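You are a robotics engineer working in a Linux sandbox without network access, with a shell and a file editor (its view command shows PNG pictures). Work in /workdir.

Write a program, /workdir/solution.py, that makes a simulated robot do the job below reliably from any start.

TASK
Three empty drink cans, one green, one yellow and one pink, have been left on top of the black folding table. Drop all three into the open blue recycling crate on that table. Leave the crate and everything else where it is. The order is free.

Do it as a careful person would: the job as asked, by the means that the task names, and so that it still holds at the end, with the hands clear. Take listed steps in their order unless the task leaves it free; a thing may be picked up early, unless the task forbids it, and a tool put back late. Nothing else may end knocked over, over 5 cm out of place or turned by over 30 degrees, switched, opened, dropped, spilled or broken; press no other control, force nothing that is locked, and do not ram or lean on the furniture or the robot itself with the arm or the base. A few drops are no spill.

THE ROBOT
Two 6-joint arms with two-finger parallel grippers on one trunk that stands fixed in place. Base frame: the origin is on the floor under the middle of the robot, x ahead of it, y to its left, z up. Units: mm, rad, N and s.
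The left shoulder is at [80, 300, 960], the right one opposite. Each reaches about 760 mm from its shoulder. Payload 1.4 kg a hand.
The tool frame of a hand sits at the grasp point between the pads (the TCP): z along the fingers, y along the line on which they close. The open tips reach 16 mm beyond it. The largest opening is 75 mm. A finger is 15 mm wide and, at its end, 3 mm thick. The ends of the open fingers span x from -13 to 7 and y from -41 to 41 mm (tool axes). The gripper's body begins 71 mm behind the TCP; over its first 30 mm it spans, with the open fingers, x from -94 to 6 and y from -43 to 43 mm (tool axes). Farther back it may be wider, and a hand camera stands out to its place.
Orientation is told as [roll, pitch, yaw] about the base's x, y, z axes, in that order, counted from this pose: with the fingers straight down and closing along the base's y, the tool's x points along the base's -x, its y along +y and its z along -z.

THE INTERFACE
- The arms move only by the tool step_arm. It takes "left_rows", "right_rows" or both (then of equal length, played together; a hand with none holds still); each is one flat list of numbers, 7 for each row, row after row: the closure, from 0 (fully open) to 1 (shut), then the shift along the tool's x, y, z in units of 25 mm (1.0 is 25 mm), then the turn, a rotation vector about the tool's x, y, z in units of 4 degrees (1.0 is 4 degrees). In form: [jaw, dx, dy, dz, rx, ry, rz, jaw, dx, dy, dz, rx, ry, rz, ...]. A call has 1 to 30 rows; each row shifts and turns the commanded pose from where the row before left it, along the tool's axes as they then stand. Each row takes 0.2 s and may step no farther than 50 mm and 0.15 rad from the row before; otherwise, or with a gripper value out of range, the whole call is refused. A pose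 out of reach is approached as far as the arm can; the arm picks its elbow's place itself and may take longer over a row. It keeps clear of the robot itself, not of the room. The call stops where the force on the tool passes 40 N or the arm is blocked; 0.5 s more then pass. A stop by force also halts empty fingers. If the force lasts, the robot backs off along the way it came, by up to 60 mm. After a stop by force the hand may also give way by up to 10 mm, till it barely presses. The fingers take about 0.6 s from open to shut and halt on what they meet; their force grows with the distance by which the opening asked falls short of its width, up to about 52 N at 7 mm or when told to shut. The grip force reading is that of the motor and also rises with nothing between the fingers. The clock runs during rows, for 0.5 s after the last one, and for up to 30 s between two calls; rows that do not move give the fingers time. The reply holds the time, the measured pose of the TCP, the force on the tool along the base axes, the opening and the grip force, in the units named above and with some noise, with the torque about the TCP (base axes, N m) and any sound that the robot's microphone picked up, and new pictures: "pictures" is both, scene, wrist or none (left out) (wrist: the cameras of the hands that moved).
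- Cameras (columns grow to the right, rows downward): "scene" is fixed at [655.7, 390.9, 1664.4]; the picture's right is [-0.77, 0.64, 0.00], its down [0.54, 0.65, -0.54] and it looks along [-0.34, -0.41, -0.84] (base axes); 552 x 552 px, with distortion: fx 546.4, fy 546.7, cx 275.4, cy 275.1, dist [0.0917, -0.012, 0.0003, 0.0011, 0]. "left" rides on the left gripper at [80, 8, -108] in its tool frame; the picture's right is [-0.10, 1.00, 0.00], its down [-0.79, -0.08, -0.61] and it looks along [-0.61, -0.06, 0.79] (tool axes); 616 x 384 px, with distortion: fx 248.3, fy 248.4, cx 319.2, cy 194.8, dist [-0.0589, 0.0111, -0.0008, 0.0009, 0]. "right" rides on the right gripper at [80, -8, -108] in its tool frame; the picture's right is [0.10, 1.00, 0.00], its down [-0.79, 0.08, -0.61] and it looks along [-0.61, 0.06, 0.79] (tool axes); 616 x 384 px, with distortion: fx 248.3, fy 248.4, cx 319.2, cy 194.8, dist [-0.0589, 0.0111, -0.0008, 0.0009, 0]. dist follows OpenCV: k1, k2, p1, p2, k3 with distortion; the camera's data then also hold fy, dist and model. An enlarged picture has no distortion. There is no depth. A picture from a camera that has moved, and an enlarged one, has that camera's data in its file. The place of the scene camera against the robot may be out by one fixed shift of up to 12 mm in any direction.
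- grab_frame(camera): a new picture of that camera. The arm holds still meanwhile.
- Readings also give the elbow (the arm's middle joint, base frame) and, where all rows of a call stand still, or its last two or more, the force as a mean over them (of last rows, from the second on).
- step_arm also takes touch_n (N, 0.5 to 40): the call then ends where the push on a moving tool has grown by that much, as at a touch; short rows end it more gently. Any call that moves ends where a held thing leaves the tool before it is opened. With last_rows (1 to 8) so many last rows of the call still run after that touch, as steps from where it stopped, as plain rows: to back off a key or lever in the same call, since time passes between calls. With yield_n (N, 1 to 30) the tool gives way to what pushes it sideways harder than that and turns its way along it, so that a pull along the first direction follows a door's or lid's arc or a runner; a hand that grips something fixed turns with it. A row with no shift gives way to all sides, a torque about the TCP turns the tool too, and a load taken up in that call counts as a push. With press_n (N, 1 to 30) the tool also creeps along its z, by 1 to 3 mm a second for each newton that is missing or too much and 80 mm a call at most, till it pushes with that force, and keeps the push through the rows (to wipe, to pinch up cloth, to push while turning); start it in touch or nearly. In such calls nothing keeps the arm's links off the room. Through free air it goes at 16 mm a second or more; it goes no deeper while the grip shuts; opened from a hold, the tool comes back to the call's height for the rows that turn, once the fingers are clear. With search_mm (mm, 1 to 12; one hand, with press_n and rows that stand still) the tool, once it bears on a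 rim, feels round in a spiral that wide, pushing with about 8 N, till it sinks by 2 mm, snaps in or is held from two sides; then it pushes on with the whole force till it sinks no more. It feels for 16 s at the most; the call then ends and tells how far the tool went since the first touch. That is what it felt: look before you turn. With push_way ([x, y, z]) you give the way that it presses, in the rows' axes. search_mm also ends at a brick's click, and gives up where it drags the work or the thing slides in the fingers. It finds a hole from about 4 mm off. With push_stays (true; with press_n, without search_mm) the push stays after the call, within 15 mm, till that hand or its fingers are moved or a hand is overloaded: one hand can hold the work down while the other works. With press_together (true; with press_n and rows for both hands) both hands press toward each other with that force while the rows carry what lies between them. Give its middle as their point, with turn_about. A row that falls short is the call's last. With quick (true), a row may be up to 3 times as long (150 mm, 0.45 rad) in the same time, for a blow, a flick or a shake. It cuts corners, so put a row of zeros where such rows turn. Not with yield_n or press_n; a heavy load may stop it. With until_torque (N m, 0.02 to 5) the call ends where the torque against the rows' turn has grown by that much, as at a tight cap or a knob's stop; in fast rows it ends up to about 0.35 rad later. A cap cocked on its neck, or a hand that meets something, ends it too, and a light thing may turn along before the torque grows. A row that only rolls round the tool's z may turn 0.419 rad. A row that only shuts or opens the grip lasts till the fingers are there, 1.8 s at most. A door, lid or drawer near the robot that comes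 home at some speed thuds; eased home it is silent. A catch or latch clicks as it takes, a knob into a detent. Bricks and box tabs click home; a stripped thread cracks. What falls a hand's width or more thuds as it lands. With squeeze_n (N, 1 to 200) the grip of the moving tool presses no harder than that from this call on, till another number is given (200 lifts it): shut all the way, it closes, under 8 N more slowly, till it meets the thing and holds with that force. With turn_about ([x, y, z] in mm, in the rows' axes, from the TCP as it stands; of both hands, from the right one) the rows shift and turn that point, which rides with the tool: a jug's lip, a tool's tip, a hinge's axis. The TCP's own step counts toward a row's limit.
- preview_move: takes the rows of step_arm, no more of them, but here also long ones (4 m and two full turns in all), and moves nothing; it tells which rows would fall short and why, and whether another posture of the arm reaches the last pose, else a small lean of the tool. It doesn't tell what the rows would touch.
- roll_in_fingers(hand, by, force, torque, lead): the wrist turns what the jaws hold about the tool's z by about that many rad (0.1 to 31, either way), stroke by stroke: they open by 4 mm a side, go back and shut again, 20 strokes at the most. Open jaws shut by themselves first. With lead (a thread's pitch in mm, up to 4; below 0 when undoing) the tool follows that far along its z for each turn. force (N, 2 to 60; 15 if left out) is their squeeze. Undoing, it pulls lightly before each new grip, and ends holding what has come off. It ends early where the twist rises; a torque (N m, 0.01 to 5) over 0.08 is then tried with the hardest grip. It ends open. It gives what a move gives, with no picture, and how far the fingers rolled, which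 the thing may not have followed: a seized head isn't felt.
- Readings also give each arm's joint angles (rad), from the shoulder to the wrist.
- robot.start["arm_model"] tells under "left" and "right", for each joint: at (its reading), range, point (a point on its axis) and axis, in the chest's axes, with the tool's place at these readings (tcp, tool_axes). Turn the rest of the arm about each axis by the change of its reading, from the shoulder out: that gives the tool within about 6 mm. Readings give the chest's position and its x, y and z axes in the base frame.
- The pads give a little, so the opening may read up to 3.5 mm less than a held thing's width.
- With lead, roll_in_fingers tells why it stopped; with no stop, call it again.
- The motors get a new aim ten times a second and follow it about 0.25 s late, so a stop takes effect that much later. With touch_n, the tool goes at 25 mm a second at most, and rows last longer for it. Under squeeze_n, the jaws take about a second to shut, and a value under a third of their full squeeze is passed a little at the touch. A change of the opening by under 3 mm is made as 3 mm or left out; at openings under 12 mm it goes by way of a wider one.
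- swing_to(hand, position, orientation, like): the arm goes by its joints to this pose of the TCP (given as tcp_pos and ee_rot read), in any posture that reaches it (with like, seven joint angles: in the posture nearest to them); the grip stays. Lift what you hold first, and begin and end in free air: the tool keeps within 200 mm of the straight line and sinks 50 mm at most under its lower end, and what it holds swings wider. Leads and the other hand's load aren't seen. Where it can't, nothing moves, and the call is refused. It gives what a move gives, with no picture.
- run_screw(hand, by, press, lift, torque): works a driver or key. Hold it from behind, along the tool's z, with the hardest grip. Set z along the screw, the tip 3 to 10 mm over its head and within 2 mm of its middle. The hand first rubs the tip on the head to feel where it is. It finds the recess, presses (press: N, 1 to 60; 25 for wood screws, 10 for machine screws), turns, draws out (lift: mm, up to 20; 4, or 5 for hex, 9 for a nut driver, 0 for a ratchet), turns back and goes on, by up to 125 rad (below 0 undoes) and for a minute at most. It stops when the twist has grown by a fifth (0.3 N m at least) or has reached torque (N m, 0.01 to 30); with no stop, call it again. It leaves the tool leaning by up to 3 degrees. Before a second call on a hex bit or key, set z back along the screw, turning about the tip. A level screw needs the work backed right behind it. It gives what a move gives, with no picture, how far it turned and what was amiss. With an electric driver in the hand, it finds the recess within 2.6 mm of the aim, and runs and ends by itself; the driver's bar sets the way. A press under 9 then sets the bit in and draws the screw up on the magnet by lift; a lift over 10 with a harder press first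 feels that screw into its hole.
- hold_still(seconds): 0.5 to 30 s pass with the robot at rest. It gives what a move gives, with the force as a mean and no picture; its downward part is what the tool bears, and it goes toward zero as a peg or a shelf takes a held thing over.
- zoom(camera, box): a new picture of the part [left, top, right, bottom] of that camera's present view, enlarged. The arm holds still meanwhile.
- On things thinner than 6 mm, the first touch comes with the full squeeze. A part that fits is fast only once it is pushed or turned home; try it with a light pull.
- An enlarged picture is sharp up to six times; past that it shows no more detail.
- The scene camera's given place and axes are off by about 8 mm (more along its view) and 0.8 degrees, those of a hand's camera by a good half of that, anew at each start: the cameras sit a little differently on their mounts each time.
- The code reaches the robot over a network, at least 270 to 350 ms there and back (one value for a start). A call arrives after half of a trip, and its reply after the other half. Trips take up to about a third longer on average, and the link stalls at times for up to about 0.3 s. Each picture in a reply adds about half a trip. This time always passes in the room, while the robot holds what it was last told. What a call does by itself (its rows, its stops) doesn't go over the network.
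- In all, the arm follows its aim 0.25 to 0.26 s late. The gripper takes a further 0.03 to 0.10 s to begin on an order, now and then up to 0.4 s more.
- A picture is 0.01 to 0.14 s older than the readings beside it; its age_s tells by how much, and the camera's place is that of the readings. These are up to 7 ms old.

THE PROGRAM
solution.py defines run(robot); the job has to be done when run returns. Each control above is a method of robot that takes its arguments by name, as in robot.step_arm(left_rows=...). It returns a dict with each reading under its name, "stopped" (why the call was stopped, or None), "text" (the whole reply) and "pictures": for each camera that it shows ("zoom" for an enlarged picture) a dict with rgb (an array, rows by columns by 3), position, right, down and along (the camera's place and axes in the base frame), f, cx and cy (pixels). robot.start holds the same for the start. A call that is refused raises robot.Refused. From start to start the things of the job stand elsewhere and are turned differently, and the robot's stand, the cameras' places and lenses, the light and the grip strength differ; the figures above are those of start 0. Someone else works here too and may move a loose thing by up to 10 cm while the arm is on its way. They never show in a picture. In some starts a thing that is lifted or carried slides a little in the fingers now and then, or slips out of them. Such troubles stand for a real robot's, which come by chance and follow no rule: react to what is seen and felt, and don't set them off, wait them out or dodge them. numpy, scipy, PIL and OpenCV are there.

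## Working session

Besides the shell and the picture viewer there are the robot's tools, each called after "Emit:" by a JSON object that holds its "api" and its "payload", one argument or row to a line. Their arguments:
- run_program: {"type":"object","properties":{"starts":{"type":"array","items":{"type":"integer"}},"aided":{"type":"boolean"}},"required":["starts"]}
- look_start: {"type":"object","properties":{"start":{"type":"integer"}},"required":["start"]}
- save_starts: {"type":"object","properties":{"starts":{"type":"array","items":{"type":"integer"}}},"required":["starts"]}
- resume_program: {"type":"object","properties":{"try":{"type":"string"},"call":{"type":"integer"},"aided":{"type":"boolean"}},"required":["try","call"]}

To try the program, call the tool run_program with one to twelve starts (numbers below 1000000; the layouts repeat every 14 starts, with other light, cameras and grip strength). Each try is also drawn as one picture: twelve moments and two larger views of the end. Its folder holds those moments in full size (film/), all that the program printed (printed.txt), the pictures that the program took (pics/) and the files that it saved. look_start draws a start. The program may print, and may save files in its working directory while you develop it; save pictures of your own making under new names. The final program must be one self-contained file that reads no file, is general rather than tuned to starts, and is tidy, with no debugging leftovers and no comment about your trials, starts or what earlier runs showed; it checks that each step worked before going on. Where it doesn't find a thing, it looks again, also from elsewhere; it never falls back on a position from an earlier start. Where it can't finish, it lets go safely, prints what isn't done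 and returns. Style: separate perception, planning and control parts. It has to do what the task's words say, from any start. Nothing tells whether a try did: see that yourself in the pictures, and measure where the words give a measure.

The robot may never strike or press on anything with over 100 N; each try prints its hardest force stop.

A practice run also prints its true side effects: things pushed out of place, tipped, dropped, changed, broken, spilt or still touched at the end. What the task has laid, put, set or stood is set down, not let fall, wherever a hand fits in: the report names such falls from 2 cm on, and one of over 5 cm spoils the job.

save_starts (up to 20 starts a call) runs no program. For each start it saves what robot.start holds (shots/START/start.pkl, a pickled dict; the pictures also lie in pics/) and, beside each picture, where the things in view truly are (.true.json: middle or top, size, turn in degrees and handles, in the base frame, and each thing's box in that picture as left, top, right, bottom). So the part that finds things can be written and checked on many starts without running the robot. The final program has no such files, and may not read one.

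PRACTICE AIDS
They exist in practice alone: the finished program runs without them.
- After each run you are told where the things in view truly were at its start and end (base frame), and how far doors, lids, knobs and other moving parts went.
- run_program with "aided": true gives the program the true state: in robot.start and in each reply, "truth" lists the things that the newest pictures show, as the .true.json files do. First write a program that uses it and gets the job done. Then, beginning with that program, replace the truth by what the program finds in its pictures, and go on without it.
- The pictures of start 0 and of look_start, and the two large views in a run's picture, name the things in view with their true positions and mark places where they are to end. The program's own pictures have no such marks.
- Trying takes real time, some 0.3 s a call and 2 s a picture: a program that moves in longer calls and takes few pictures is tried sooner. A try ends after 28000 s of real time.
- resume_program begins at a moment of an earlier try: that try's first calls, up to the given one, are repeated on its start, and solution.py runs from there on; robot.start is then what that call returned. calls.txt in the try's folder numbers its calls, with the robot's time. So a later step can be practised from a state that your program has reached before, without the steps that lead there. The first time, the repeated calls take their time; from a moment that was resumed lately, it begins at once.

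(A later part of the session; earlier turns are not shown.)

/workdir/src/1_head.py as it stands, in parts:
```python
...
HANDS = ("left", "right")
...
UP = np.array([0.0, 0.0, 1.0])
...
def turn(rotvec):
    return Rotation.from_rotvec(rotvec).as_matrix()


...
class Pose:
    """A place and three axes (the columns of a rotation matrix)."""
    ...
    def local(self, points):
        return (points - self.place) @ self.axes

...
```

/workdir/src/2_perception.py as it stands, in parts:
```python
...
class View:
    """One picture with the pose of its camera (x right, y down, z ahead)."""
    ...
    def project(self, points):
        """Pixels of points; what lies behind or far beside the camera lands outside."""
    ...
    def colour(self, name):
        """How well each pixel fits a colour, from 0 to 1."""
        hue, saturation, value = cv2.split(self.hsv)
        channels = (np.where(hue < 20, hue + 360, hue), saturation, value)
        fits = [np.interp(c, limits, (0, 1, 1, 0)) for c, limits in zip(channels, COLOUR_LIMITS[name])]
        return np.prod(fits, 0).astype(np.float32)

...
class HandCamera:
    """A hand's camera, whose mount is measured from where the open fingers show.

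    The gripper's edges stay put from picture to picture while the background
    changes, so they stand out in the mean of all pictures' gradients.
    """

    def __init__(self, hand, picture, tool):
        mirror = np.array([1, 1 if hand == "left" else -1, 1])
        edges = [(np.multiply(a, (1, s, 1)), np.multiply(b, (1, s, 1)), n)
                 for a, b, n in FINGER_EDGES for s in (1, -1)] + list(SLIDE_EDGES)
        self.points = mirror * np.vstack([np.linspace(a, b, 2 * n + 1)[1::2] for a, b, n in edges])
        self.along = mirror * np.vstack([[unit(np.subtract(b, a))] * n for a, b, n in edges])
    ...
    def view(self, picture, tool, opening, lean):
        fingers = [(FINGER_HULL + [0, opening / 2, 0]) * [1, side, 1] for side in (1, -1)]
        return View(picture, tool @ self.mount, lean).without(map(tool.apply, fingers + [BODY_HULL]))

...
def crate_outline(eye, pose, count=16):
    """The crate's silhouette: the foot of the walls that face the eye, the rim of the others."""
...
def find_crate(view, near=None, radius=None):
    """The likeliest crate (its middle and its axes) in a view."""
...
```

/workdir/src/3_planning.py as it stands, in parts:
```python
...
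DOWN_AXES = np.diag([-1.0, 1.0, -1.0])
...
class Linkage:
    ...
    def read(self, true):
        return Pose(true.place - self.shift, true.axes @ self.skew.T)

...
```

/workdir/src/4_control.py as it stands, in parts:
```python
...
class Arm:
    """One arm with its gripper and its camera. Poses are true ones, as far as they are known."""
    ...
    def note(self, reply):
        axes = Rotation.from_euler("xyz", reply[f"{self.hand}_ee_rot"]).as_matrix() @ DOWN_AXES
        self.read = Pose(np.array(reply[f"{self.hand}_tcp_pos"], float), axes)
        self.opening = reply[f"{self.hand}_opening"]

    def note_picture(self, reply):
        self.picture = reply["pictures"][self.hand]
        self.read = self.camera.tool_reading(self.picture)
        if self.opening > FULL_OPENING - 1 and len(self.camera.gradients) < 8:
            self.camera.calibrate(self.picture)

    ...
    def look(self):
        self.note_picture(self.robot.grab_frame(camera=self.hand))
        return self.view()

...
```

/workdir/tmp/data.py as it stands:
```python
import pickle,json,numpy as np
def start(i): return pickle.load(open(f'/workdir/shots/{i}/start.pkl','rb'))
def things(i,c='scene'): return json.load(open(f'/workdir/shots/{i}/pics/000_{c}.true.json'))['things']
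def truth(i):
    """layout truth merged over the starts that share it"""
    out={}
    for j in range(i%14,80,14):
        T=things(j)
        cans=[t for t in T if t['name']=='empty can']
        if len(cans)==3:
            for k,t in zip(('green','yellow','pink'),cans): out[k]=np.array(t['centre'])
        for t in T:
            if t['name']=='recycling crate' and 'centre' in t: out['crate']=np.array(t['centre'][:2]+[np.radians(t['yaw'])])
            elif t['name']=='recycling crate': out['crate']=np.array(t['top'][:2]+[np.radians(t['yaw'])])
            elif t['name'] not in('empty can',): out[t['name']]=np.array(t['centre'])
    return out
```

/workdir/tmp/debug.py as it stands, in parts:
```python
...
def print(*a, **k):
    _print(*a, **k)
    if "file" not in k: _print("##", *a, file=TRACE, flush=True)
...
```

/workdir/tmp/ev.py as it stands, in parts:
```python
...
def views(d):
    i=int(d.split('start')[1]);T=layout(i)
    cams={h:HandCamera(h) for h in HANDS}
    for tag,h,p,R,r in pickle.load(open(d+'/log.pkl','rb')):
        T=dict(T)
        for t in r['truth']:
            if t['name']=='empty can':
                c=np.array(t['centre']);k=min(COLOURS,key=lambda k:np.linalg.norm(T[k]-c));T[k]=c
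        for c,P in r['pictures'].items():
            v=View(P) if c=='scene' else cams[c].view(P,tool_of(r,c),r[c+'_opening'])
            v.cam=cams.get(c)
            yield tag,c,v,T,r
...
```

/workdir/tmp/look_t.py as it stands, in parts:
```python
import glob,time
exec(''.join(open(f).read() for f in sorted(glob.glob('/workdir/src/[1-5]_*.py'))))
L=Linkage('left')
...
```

```bash
cd /workdir && cut -c1-220 runs/009_start8/trace.txt; echo; cut -c1-220 runs/009_start9/trace.txt
```

```text
[5 4.4]   crate left q 0.69 [-0.5  6.2  6.4] shift [  4.  -15.5   8.2] skew [-0.7  2.  -0.9]
[5 4.4]   crate right q 0.90 [ 6.9 27.8  6.7] shift [ -3.5 -30.1  -4.8] skew [-1.2  1.   0.8]
[5 4.4] scene: crate [572.7 -45.4 790. ] {'green': ([457.0, -378.0, 808.0], 1.0, False), 'yellow': ([567.0, -293.0, 817.0], 1.0, False), 'pink': ([367.0, 94.0, 811.0], 1.0, False)}
[5 4.4] CHOOSE left pink
[7 11.6]   track pink q 0.88 [368.9  88.  813.8] d [ 2.2 -5.7  2.8] axis [ 0.7 -0.4 57.3]
[9 14.1]   track pink q 0.96 [369.1  87.1 802.3] d [ 0.1 -0.9 -0.7] axis [ 0.3 -0.1 57.3]
[11 16.1]   track pink q 0.97 [369.   87.1 802.9] d [-0.   0.1 -0.1] axis [ 0.1  0.  57.3]
[13 18.6]   track pink q 0.96 [369.1  87.  802.7] d [ 0.1 -0.2 -0.3] axis [-0.3  0.1 57.3]
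[16 22.6]   track pink q 0.93 [369.2  86.9 802.9] d [ 0.1 -0.1 -0.1] axis [-0.2  0.  57.3]
[16 22.6]   in place [13.1 -0.9 21.3] lean 28 score 20.4 shift [  2.4 -14.8  -2.2] skew [-0.7  1.6 -0.8]
[17 25.2]   grip 63.6 11.2
[19 28.8]   release pink [-60.  60. -40.] at [502.9   2.8 812.9] lean 25 score 26.9
[21 31.7]   held pink q 0.75 d [-0.3  0.6 -2.6] axis [-0.8  0.9 57.3] [-2.1  1.7 57.2]
[22 31.7]   crate left q 0.74 [2.7 0.2 2.3] shift [  0.3 -16.4  -3.9] skew [-1.   1.9 -0.9]
[22 31.7]   release pink [-60.  60. -40.] at [502.5   2.4 811.2] lean 30 score 34.3
[26 40.1]   lowered [2.  2.5 5.5] 63.6
[32 46.5]   crate left q 0.81 [ -1.3   5.  -11.2] shift [ -2.6 -20.    0.9] skew [-0.6  1.2 -1.2]
[32 46.5]   crate right q 0.87 [ 0.7 -0.  -1.2] shift [ -2.3 -32.2  -3.4] skew [-1.5  1.2  0.7]
[32 46.5] scene: crate [572.7 -45.5 790. ] {'green': ([461.0, -380.0, 806.0], 1.0, False), 'yellow': ([554.0, -300.0, 806.0], 1.0, False)}
[34 53.3] scene: crate [572.7 -45.5 790. ] {'green': ([461.0, -380.0, 806.0], 1.0, False), 'yellow': ([554.0, -300.0, 806.0], 1.0, False)}
[37 58.1] scene: crate [572.7 -45.5 790. ] {'green': ([461.0, -380.0, 806.0], 1.0, False), 'yellow': ([554.0, -300.0, 806.0], 1.0, False)}
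[40 63.3] scene: crate [572.7 -45.5 790. ] {'green': ([461.0, -380.0, 806.0], 1.0, False), 'yellow': ([554.0, -300.0, 806.0], 1.0, False)}
[43 68.7] scene: crate [572.7 -45.5 790. ] {'green': ([461.0, -380.0, 806.0], 1.0, False), 'yellow': ([554.0, -300.0, 806.0], 1.0, False)}
[46 74.3] scene: crate [572.7 -45.5 790. ] {'green': ([461.0, -380.0, 806.0], 1.0, False), 'yellow': ([554.0, -300.0, 806.0], 1.0, False), 'pink': ([507.0, -21.0, 789.0], 0.09, True)}
[47 77.5] CHOOSE right green
[49 80.0]   track green q 0.97 [ 461.7 -400.5  806. ] d [  1.2 -20.1  -0.5] axis [-0.3 -1.  57.3]
[51 82.5]   track green q 0.88 [ 461.4 -402.2  801.9] d [-0.3 -1.8 -1.1] axis [-0.2 -0.2 57.3]
[53 84.5]   track green q 0.79 [ 461.4 -402.2  803.1] d [0.  0.  0.1] axis [-0.  -0.1 57.3]
[55 87.2]   track green q 0.74 [ 461.4 -402.5  802.4] d [-0.  -0.3 -0.6] axis [ 0.1 -0.  57.3]
[57 89.6]   track green q 0.85 [ 461.5 -402.8  802.5] d [ 0.1 -0.2 -0.5] axis [-0.1  0.1 57.3]
[57 89.6]   in place [ 9.1 -0.4 22.7] lean 27 score 20.4 shift [ -1.6 -29.9  -4.6] skew [-0.7  1.4  0.3]
[58 92.1]   grip 64.6 8.1
[60 95.6]   release green [ 40. -50. -40.] at [621.1 -87.5 815.2] lean 35 score 11.5
[62 100.0]   held green q 0.56 d [-1.6 -0.8 -1.1] axis [-18.   -6.9  54. ] [-18.1  -6.7  53.9]
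[63 100.0]   crate right q 0.61 [-3.3 -4.4  3.6] shift [  2.3 -25.   -8.1] skew [-0.   1.9  0.8]
[63 100.0]   release green [ 50. -50. -40.] at [630.9 -85.2 815.2] lean 35 score 27.1
[66 106.3]   !! stopped in row 2 (right hand): the force on the tool changed by as much as was asked; the commanded pose now lies on the row's line, as far along as the tool got []
[66 106.3]   lowered [-0.6  1.9 29.8] 64.6
[72 113.2]   crate left q 0.81 [-1.2 -1.1 -1. ] shift [ -3.6 -19.   -0.5] skew [-0.6  0.9 -1.4]
[72 113.2]   crate right q 0.87 [  4.1  -3.8 -11.8] shift [ -1.5 -24.6   0.9] skew [-0.6  1.7  0.7]
[72 113.2] scene: crate [572.7 -45.5 790. ] {'green': ([608.0, -87.0, 813.0], 1.0, True), 'yellow': ([553.0, -298.0, 808.0], 1.0, False), 'pink': ([487.0, 8.0, 806.0], 1.0, True)}
[72 113.2] CHOOSE right yellow
[74 119.4]   track yellow q 0.91 [ 556.5 -299.9  810.5] d [ 3.6 -1.5  2.7] axis [-0.  -0.1 57.3]
[77 123.0]   track yellow q 0.86 [ 557.  -298.4  803. ] d [ 0.6  1.5 -0. ] axis [-0.1 -0.2 57.3]
[79 124.8]   track yellow q 0.82 [ 557.3 -297.3  802.7] d [ 0.3  1.1 -0.3] axis [ 0.  -0.1 57.3]
[81 126.8]   track yellow q 0.85 [ 557.2 -297.4  803. ] d [-0.2 -0.1 -0. ] axis [ 0.   0.  57.3]
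[83 129.3]   track yellow q 0.68 [ 557.8 -298.4  802.6] d [ 0.7 -1.  -0.4] axis [ 0.1 -0.  57.3]
[85 131.3]   track yellow q 0.74 [ 558.  -299.7  802.7] d [ 0.2 -1.3 -0.3] axis [ 0.1 -0.  57.3]
[87 133.2]   track yellow q 0.77 [ 558.2 -300.1  803.1] d [ 0.1 -0.4  0.1] axis [ 0.  -0.  57.3]
[89 135.6]   track yellow q 0.78 [ 557.7 -300.   803. ] d [-0.4  0.1  0. ] axis [-0.3  0.  57.3]
[89 135.6]   in place [ 8.4  1.8 21.2] lean 27 score 20.4 shift [ -1.4 -24.   -5.6] skew [-0.3  1.8  0.6]
[90 138.1]   grip 63.2 10.8
[91 140.4]   release yellow [-60. -50. -40.] at [ 522.7 -105.5  812.2] lean 25 score 22.3
[93 143.6]   held yellow q 0.78 d [ 2.1 -0.7 -2.8] axis [ 2.9  1.  57.2] [ 1.   0.2 57.3]
[94 143.6]   crate right q 0.72 [-3.   1.6 -0.3] shift [  1.3 -24.6  -5. ] skew [0.  2.  0.7]
[94 143.6]   release yellow [-60. -50. -40.] at [ 522.1 -105.6  811.5] lean 30 score 31.7
[98 152.0]   lowered [0.3 0.3 1.8] 63.2
[104 158.4]   crate left q 0.83 [ 0.1  0.1 -0.2] shift [ -5.  -18.1  -3.1] skew [-0.3  0.6 -1.6]
[104 158.4]   crate right q 0.81 [ 3.4 -2.9 -8.9] shift [ -1.5 -29.6  -2.8] skew [-1.   1.3  0.3]
[104 158.4] scene: crate [572.8 -45.5 790. ] {'yellow': ([527.0, -103.0, 812.0], 1.0, True)}
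[106 164.1] scene: crate [572.8 -45.5 790. ] {'yellow': ([527.0, -103.0, 812.0], 1.0, True), 'green': ([626.0, -89.0, 802.0], 1.0, True)}
[109 168.9] scene: crate [572.8 -45.5 790. ] {'yellow': ([527.0, -103.0, 812.0], 1.0, True), 'green': ([626.0, -89.0, 802.0], 1.0, True)}
[112 173.9] scene: crate [572.8 -45.5 790. ] {'yellow': ([527.0, -103.0, 812.0], 1.0, True), 'green': ([626.0, -89.0, 802.0], 1.0, True)}
[115 179.1] scene: crate [572.8 -45.5 790. ] {'yellow': ([527.0, -103.0, 812.0], 1.0, True), 'green': ([626.0, -89.0, 802.0], 1.0, True)}
[118 184.5] scene: crate [572.8 -45.5 790. ] {'yellow': ([527.0, -103.0, 812.0], 1.0, True), 'green': ([626.0, -89.0, 802.0], 1.0, True)}
[121 190.5] scene: crate [572.8 -45.5 790. ] {'yellow': ([527.0, -103.0, 812.0], 1.0, True), 'green': ([626.0, -89.0, 802.0], 1.0, True), 'pink': ([504.0, 35.0, 768.0], -0.07, True)}
## All three cans are in the crate.

[5 4.0]   crate left q 0.90 [ -5.7 -23.    4.6] shift [-5.2 16.3 -5.5] skew [-0.4 -0.1 -2.3]
[5 4.0]   crate right q 0.64 [17.   4.3 18.6] shift [ -0.1 -31.4 -42.2] skew [-5.8  0.7 -0.3]
[5 4.0] scene: crate [444.   32.9 790. ] {'green': ([387.0, -209.0, 809.0], 1.0, False), 'yellow': ([518.0, -260.0, 815.0], 1.0, False), 'pink': ([408.0, 277.0, 800.0], 1.0, False)}
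[5 4.0] CHOOSE right green
[7 10.8]   track green q 0.43 [ 383.9 -224.5  787.7] d [ -3.1 -15.9 -21.2] axis [ 1.6 -0.1 57.3]
[11 15.7]   track green q 0.89 [ 391.5 -238.6  783.3] d [  7.6 -14.1 -19.7] axis [-0.9 -5.3 57. ]
[13 18.0]   track green q 0.81 [ 391.2 -236.9  805.8] d [-0.3  1.7  2.8] axis [-0.4 -1.8 57.3]
[16 21.4]   track green q 0.90 [ 391.9 -240.5  800.7] d [ 0.7 -3.6 -2.3] axis [-0.4 -0.9 57.3]
[19 24.5]   track green q 0.90 [ 391.7 -240.8  803.6] d [-0.3 -0.3  0.6] axis [-0.2 -0.1 57.3]
[22 28.3]   track green q 0.85 [ 391.9 -241.7  802.2] d [ 0.3 -0.9 -0.8] axis [-0.2 -0.2 57.3]
[24 30.8]   track green q 0.87 [ 392.1 -242.9  802. ] d [ 0.1 -1.3 -1. ] axis [ 0.  -0.1 57.3]
[24 30.8]   in place [ 9.1 -1.2 22.7] lean 27 score 20.4 shift [ -0.9 -20.2  -6.8] skew [-0.8  2.3 -2.8]
[25 33.4]   grip 63.4 11.9
[27 36.9]   release green [-60. -50. -40.] at [466.4 -41.9 812. ] lean 25 score 22.9
[29 40.2]   held green q 0.62 d [ 1.2  2.8 -1.9] axis [ 1.2  2.1 57.2] [ 0.3  0.8 57.3]
[30 40.2]   crate right q 0.54 [ -2.8 -25.4   0.9] shift [-1.5  3.9 -7.6] skew [0.8 2.3 0.3]
[30 40.2]   release green [-50. -50. -40.] at [470.5 -32.5 811.9] lean 30 score 31.0
[34 48.2]   lowered [0.8 0.7 1.1] 63.4
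[40 54.3]   crate left q 0.87 [ 0.7  0.3 -0.4] shift [-7.4 13.4 -3.7] skew [-1.  -0.2 -2.3]
[40 54.3]   crate right q 0.53 [ 18.9  18.3 -22.9] shift [ -9.6 -30.7   3.6] skew [-1.8  2.2 -0.7]
[40 54.3] scene: crate [444.  33. 790.] {'green': ([461.0, -20.0, 809.0], 1.0, True), 'yellow': ([500.0, -281.0, 817.0], 1.0, False), 'pink': ([406.0, 277.0, 803.0], 1.0, False)}
[40 54.3] CHOOSE left pink
[42 60.6]   track pink q 0.64 [407.1 279.7 801.3] d [ 1.3  2.4 -1.7] axis [-0.5 -0.  57.3]
[44 63.0]   track pink q 0.66 [407.2 279.6 801.7] d [ 0.1 -0.1 -1.3] axis [-0.   0.2 57.3]
[46 65.1]   track pink q 0.67 [407.3 279.1 802.9] d [ 0.1 -0.6 -0.1] axis [-0.   0.1 57.3]
[48 67.8]   track pink q 0.65 [407.1 278.1 802.4] d [-0.2 -1.  -0.6] axis [-0.   0.  57.3]
[50 70.5]   track pink q 0.61 [407.2 278.  802.1] d [ 0.1 -0.  -0.9] axis [ 0.1 -0.1 57.3]
[50 70.5]   in place [ 7.8 -0.4 21.8] lean 26 score 20.4 shift [-6.5 13.1  1.3] skew [-1.1  0.  -2.3]
[51 73.6]   grip 62.6 11.6
[52 75.8]   release pink [ 50.  60. -40.] at [408.4 102.5 811.7] lean 25 score 24.8
[54 78.7]   held pink q 0.62 d [0.4 0.  0.2] axis [-0.2 -0.5 57.3] [-0.3 -0.6 57.3]
[55 78.7]   crate left q 0.62 [-4.  -4.3  2.2] shift [-1.4 17.3 -0.7] skew [-0.9  0.4 -2.6]
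[55 78.7]   release pink [ 50.  60. -40.] at [408.4 102.3 811.7] lean 25 score 31.4
[59 86.9]   lowered [ 0.  -0.1 -0.1] 63.0
[65 93.3]   crate left q 0.83 [6.2 5.3 1.6] shift [-9.5 13.2 -4.7] skew [-1.  -0.4 -2.2]
[65 93.3]   crate right q 0.46 [ -6.  -15.1  13.6] shift [-10.3 -22.  -23.4] skew [-3.3  1.1  0.3]
[65 93.3] scene: crate [443.9  33.  790. ] {'yellow': ([518.0, -260.0, 815.0], 1.0, False), 'pink': ([413.0, 92.0, 811.0], 1.0, True)}
[67 98.7] scene: crate [443.9  33.  790. ] {'yellow': ([518.0, -260.0, 815.0], 1.0, False), 'pink': ([413.0, 92.0, 811.0], 1.0, True), 'green': ([459.0, -23.0, 809.0], 1.0, True)}
[68 101.1] CHOOSE right yellow
[70 103.7]   track yellow q 0.85 [ 509.  -273.1  790.2] d [ -9.3 -13.3 -24.4] axis [-1.  -3.  57.2]
[73 107.3]   track yellow q 0.93 [ 509.1 -280.1  800.7] d [ 0.1 -7.  -2.3] axis [-0.4 -1.2 57.3]
[75 109.4]   track yellow q 0.94 [ 508.2 -278.4  805.4] d [-0.8  1.6  2.4] axis [-0.2 -0.3 57.3]
[78 112.7]   track yellow q 0.92 [ 508.7 -277.9  801.3] d [ 0.5  0.5 -1.7] axis [-0.1 -0.1 57.3]
[80 114.5]   track yellow q 0.93 [ 509.1 -277.7  802.7] d [ 0.3  0.2 -0.3] axis [ 0.  -0.  57.3]
[82 116.9]   track yellow q 0.91 [ 509.4 -279.2  802.6] d [ 0.4 -1.5 -0.4] axis [ 0.  -0.  57.3]
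[84 118.9]   track yellow q 0.91 [ 509.5 -279.9  803. ] d [ 0.1 -0.8  0. ] axis [ 0.  -0.  57.3]
[86 120.8]   track yellow q 0.91 [ 509.5 -281.4  802.9] d [-0.1 -1.5 -0.1] axis [ 0.  -0.  57.3]
[88 122.6]   track yellow q 0.89 [ 509.1 -281.4  803. ] d [-0.4  0.   0. ] axis [ 0.   0.  57.3]
[91 126.1]   track yellow q 0.84 [ 509.6 -281.8  802.6] d [ 0.5 -0.4 -0.4] axis [-0.2 -0.1 57.3]
[91 126.1]   in place [12.4 -0.5 24.2] lean 27 score 20.4 shift [ -7.1 -13.5  -7.3] skew [-0.6  2.6 -1.1]
[92 128.6]   grip 64.4 8.2
[94 132.2]   release yellow [-60.  60. -40.] at [365.2   1.3 812.1] lean 25 score 20.5
[96 136.3]   held yellow q 0.79 d [ 0.2  0.5 -3.9] axis [ 2.1  2.3 57.2] [ 0.7  1.1 57.3]
[97 136.3]   crate right q 0.70 [-11.5  -6.7  -2.7] shift [ 4.7 -5.4 -4.3] skew [-0.2  2.8 -0.5]
[97 136.3]   release yellow [-60.  60. -40.] at [365.2   1.4 811.8] lean 30 score 32.2
[101 144.4]   lowered [0.7 2.  0.7] 63.0
[107 150.4]   crate left q 0.82 [-1.6  0.8  0.2] shift [-8.1 12.2 -4.9] skew [-1.1 -0.5 -2.1]
[107 150.4]   crate right q 0.54 [ 8.1 -1.6 -4.4] shift [ -4.9 -17.3 -17.4] skew [-2.7  1.4 -0.5]
[107 150.4] scene: crate [443.8  33.1 790. ] {'green': ([463.0, -21.0, 808.0], 1.0, True), 'yellow': ([366.0, 10.0, 803.0], 1.0, True), 'pink': ([412.0, 94.0, 809.0], 1.0, True)}
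## All three cans are in the crate.
```

```bash
cd /workdir/tmp && cat > lg.py <<'EOF'
import pickle,glob,sys,time,re,numpy as np,cv2
exec(compile(''.join(open(f).read() for f in sorted(glob.glob('/workdir/src/[1-5]_*.py'))),'src','exec'))
from data import truth as layout
np.set_printoptions(precision=1,suppress=True,linewidth=200)
def load(d): return pickle.load(open(d+'/log.pkl','rb'))
def rd(r,h): return Pose(np.array(r[h+'_tcp_pos']),Rotation.from_euler('xyz',r[h+'_ee_rot']).as_matrix()@DOWN_AXES)
class Fake:
    def __init__(s,start): s.start=start
def shots(d):
    """yields call number, camera, arm (or None), picture, truth, and the fits made on it"""
    L=load(d);arms={h:Arm(Fake(L[0][2]),h) for h in HANDS};n=0;out=[]
    for name,kw,r in L[1:]:
        if name=='fit':
            continue
        n+=1
        if name=='grab_frame':
            c=kw['camera'];fits=[k for m,k,_ in L if m=='fit' and n<=k['n']<=n+2]
            if c!='scene': arms[c].note_picture(r)
            yield n,c,arms.get(c),r['pictures'][c],r.get('truth'),fits
        else:
            for a in arms.values(): a.note(r)
def draw(v,outs,scale=1,txt=''):
    im=(np.clip(v.rgb,0,1)**0.75*255).astype(np.uint8)[...,::-1].copy()
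    im[v.clear==0]=im[v.clear==0]*0.7+np.array([0,40,40])
    im=cv2.resize(im,None,fx=scale,fy=scale,interpolation=cv2.INTER_CUBIC)
    for pts,col in outs:
        for p in v.project(pts): cv2.circle(im,(int((p[0]+.5)*scale*8-4),int((p[1]+.5)*scale*8-4)),8,col,-1,cv2.LINE_AA,3)
    cv2.putText(im,txt,(4,14),0,.5,(0,255,255),1)
    return im
def sheet(ims,out,cols):
    h=max(i.shape[0] for i in ims);w=max(i.shape[1] for i in ims)
    W=np.zeros((h*((len(ims)+cols-1)//cols),w*cols,3),np.uint8)
    for j,i in enumerate(ims): W[h*(j//cols):h*(j//cols)+i.shape[0],w*(j%cols):w*(j%cols)+i.shape[1]]=i
    cv2.imwrite(out,W)
def runs(pat): return sorted(glob.glob('/workdir/runs/'+pat),key=lambda d:(d.split('/')[-1][:3],int(d.split('start')[1])))
EOF
cat > u1.py <<'EOF'
from lg import *
ims=[]
for d in runs('009_*'):
    for n,c,a,P,T,fits in shots(d):
        if c=='right':
            v=a.view();s=find_crate(v)
            ims.append(draw(v,[(crate_outline(v.camera.place,s.pose)[0],(0,0,255))],1,f'{d[-7:]} {s.quality:.2f}'));break
sheet(ims,'a.png',3)
for d in runs('009_*')[:4]:
    L=[l for l in load(d) if l[0]=='step_arm']
    for i,(n,kw,r) in enumerate(L):
        if 'touch_n' in kw:
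            h='left' if 'left_rows' in kw else 'right'
            print(d[-7:],h,[(l[2][h+'_tcp_pos'][2],l[2][h+'_wrist_force']) for l in L[i-3:i+2]],bool(r['stopped']))
EOF
python u1.py
```

```text
_start2 right [(967.1, [3.9, 3.7, 2.3]), (869.9, [2.0, 1.4, 2.4]), (858.1, [-2.9, -1.8, -0.3]), (836.2, [0.4, 0.7, 2.3]), (836.0, [0.4, -0.7, 2.2])] False
_start2 left [(975.2, [-1.5, 0.3, -1.4]), (972.8, [-4.0, 1.5, -0.7]), (858.6, [0.0, -0.5, 1.4]), (831.1, [0.0, 0.0, 1.6]), (830.5, [-0.8, -0.1, 1.0])] False
_start2 right [(977.8, [-10.4, -5.7, -3.6]), (974.9, [1.0, 0.3, 0.4]), (864.4, [-7.8, -1.9, -1.1]), (860.2, [2.7, 1.9, -1.0]), (863.5, [0.6, 0.6, 0.6])] True
_start3 right [(975.1, [1.4, 1.7, 1.8]), (867.4, [-0.4, 1.4, 1.7]), (860.7, [-1.0, -1.3, 1.2]), (841.9, [-0.2, 0.8, 1.3]), (840.4, [-0.8, -1.2, 1.0])] False
_start3 left [(971.7, [5.7, -1.9, 1.9]), (870.2, [0.1, 0.2, 1.1]), (861.4, [-1.7, 1.0, 0.2]), (839.5, [-0.3, 0.8, 2.4]), (837.3, [2.3, -1.0, 1.9])] False
_start3 right [(968.3, [-4.8, -2.2, -2.4]), (874.6, [-6.9, -5.7, -0.9]), (864.3, [-12.6, -7.3, -2.0]), (860.5, [-11.5, -7.1, -1.7]), (866.1, [-5.2, -3.0, 0.0])] True
_start4 left [(980.3, [-5.4, 1.5, -2.0]), (870.6, [0.4, 0.3, 1.9]), (865.4, [1.7, -1.2, 0.9]), (845.2, [0.6, -0.2, 1.5]), (844.7, [0.6, 0.1, 2.1])] False
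_start4 right [(988.2, [-5.1, -5.7, -2.9]), (982.8, [-4.2, -4.4, -2.7]), (872.0, [-6.5, -6.2, -2.6]), (869.7, [-6.3, -5.9, -1.6]), (873.3, [-5.2, -5.5, -1.2])] True
_start4 right [(991.1, [-7.3, -4.6, -2.8]), (986.8, [-0.8, -1.2, 0.5]), (891.7, [-1.5, -1.7, -0.4]), (888.7, [1.2, 0.4, -0.3]), (893.7, [-6.4, -4.0, -1.4])] True
_start5 left [(966.2, [3.7, -2.7, 0.6]), (873.7, [1.5, -1.3, 2.8]), (861.6, [-6.3, 3.0, 1.5]), (841.2, [-2.4, 1.4, -0.9]), (841.4, [-3.9, 1.4, -0.8])] True
_start5 right [(980.2, [-2.4, -1.2, -0.1]), (874.0, [-0.2, -0.5, 1.3]), (865.4, [-0.4, -0.5, 0.6]), (844.7, [1.3, -0.5, 1.9]), (844.7, [-0.6, -0.1, 0.3])] False
_start5 right [(995.2, [-7.4, -4.0, -3.5]), (987.4, [0.5, 0.2, 1.3]), (870.5, [-8.1, -3.4, -0.8]), (857.7, [-11.0, -4.3, -2.1]), (863.0, [-1.0, 0.0, -0.1])] True
```

View /workdir/tmp/a.png

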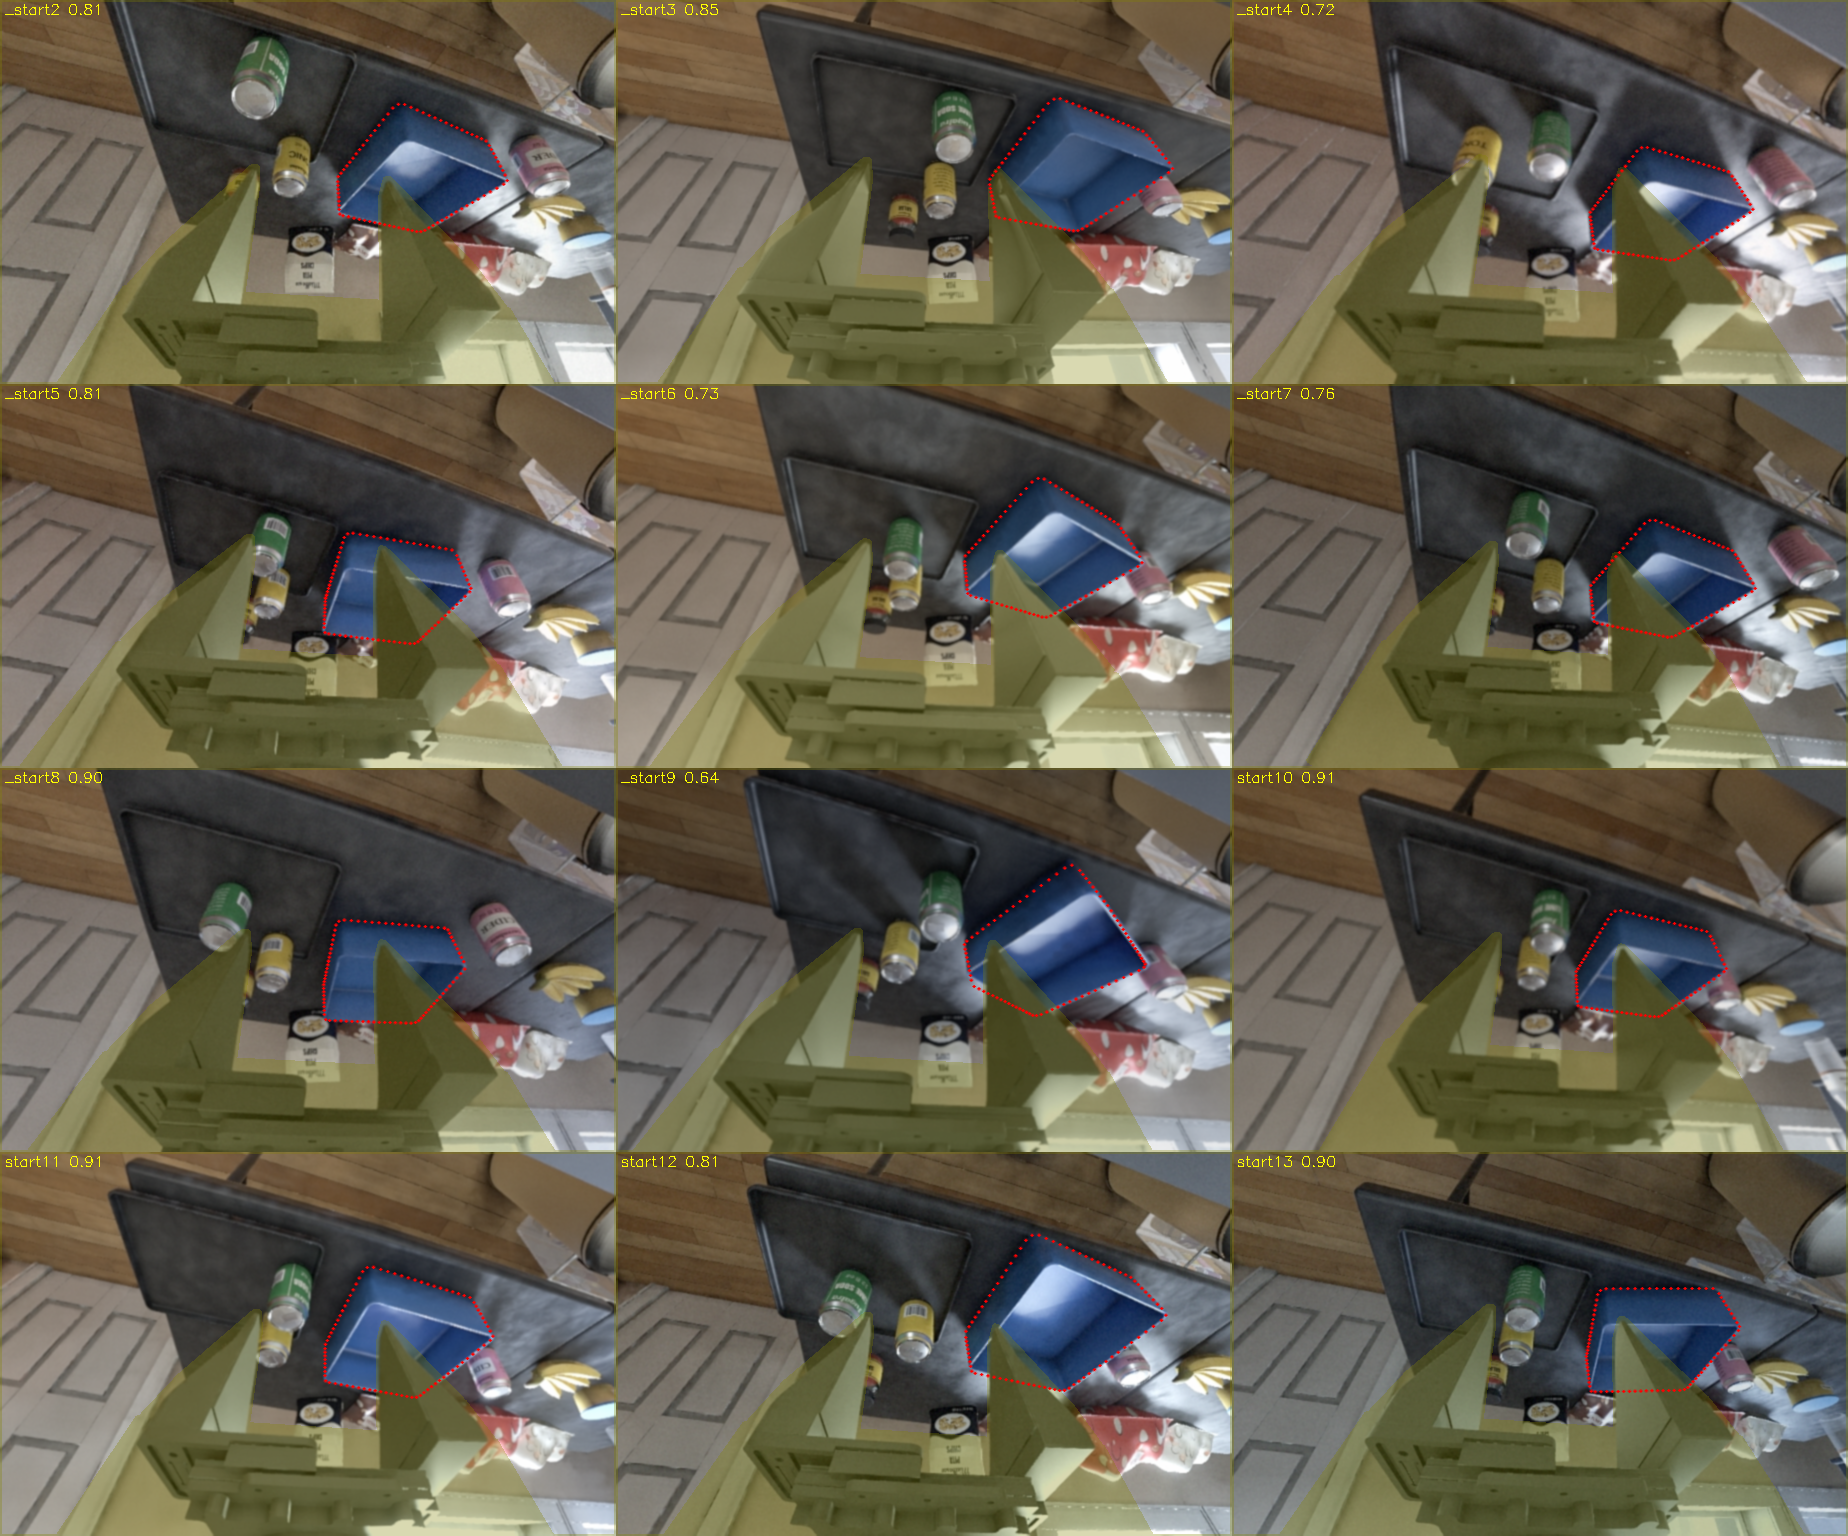

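```bash
cd /workdir/tmp && cat > place_err.py <<'EOF'
from lg import *
E=[]
for d in runs(sys.argv[1]):
    i=int(d.split('start')[1]);T=layout(i);cr=Pose(np.r_[T['crate'][:2],790],turn(UP*T['crate'][2]))
    tr=open(d+'/trace.txt').read().split('\n') 
    L=[l for l in load(d) if l[0]!='fit']
    crate=None;row=[]
    for j,l in enumerate(tr):
        m=re.search(r'scene: crate \[(.*?)\]',l)
        if m: crate=np.array(m[1].split(),float)
        m=re.search(r'release (\w+) .* at \[(.*?)\] lean (\d+)',l)
        if m: name,at,lean=m[1],np.array(m[2].split(),float),m[3]
        m=re.search(r'\[(\d+) .*lowered \[(.*?)\]',l)
        if m:
            n=int(m[1]);at=at+np.array(m[2].split(),float)-crate
            cans=[np.array(t['centre']) for _,_,r in L[n+2:n+9] for t in r.get('truth') or [] if t['name']=='empty can']
            if cans:
                c=min(cans,key=lambda c:np.linalg.norm(c-cr.place-at));e=(c-cr.place-at)
                row.append(f"{name[0]} {lean} {e} wall {117-33-abs(cr.local(c)[:2]).max():.0f}");E.append(e)
    print(i,' | '.join(row))
print(np.percentile(np.linalg.norm(np.array(E)[:,:2],axis=1),[50,75,90,100]))
EOF
python place_err.py '009_*'
cat > u2.py <<'EOF'
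from lg import *
ims=[]
for d in ('/workdir/runs/009_start8','/workdir/runs/008_start0'):
    for n,c,a,P,T,fits in shots(d):
        if ('8' in d[-1] and (30<=n<=40 or 102<=n<=106)) or (d[-1]=='0' and 34<=n<=38):
            v=a.view() if a else View(P)
            im=draw(v,[],1,f'{d[-7:]} {n} {c}');m=v.colour('pink')
            ims.append(im[:384] if a else im[150:534])
sheet(ims[:15],'a.png',3)
EOF
python u2.py
```

```text
2 g 25 [ 6.8  3.2 -9.5] wall 29 | p 25 [-1.5 -4.1 -6.7] wall 24 | y 25 [-23.6  -7.6 -31. ] wall 12
3 g 25 [  2.1   6.2 -11.8] wall 26 | p 25 [-5.2 -6.2 -9.5] wall 18 | y 25 [ -8.  -11.5 -28.8] wall 12
4 p 25 [  5.7  -1.7 -10.7] wall 25 | g 20 [ 12.    4.7 -32.7] wall 29 | y 35 [-97.2   1.8 -49.9] wall 29
5 p 25 [  8.   -3.4 -10.5] wall 28 | g 30 [ 0.4  4.2 -8. ] wall 27 | y 35 [ 13.3   5.5 -20.5] wall 13
6 p 25 [-1.7 -3.1 -8.9] wall 24 | g 20 [ -3.7  -5.1 -28.1] wall 18 | y 25 [  0.1  -0.8 -11. ] wall 26
7 p 30 [-1.7 -0.3 -7.6] wall 22 | g 25 [ 0.   2.  -7.4] wall 24 | y 30 [ -5.   34.9 -26.9] wall 32
8 p 30 [-14.8   4.7 -11.7] wall 12 | g 35 [ -8.6   2.8 -40. ] wall 41 | y 30 [ 0.3 -0.2 -8.3] wall 24
9 g 30 [-0.3  5.7 -8. ] wall 36 | p 25 [ 2.6 -5.2 -6.6] wall 29 | y 30 [ 4.   5.6 -7.5] wall 25
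10 g 30 [-5.2  5.4 -4.5] wall 20 | p 30 [  4.6  -6.8 -10.1] wall 30 | y 40 [-10.1   8.8 -45.4] wall 34
11 g 25 [ 0.9  1.2 -5.3] wall 26 | p 25 [ 5.6 -3.1 -6.6] wall 26 | y 30 [ -8.6  -8.1 -13.7] wall 21
12 g 20 [-6.9 -5.5 -7.5] wall 17 | p 25 [12.4 -8.7 -7.7] wall 32 | y 25 [ -9.   -4.1 -10.2] wall 19
13 g 30 [  6.6   2.5 -15.2] wall 33 | p 25 [  1.8  -1.9 -16.5] wall 27 | y 40 [ -4.1  24.3 -43.7] wall 21
[ 7.5 13.  20.1 97.2]
```

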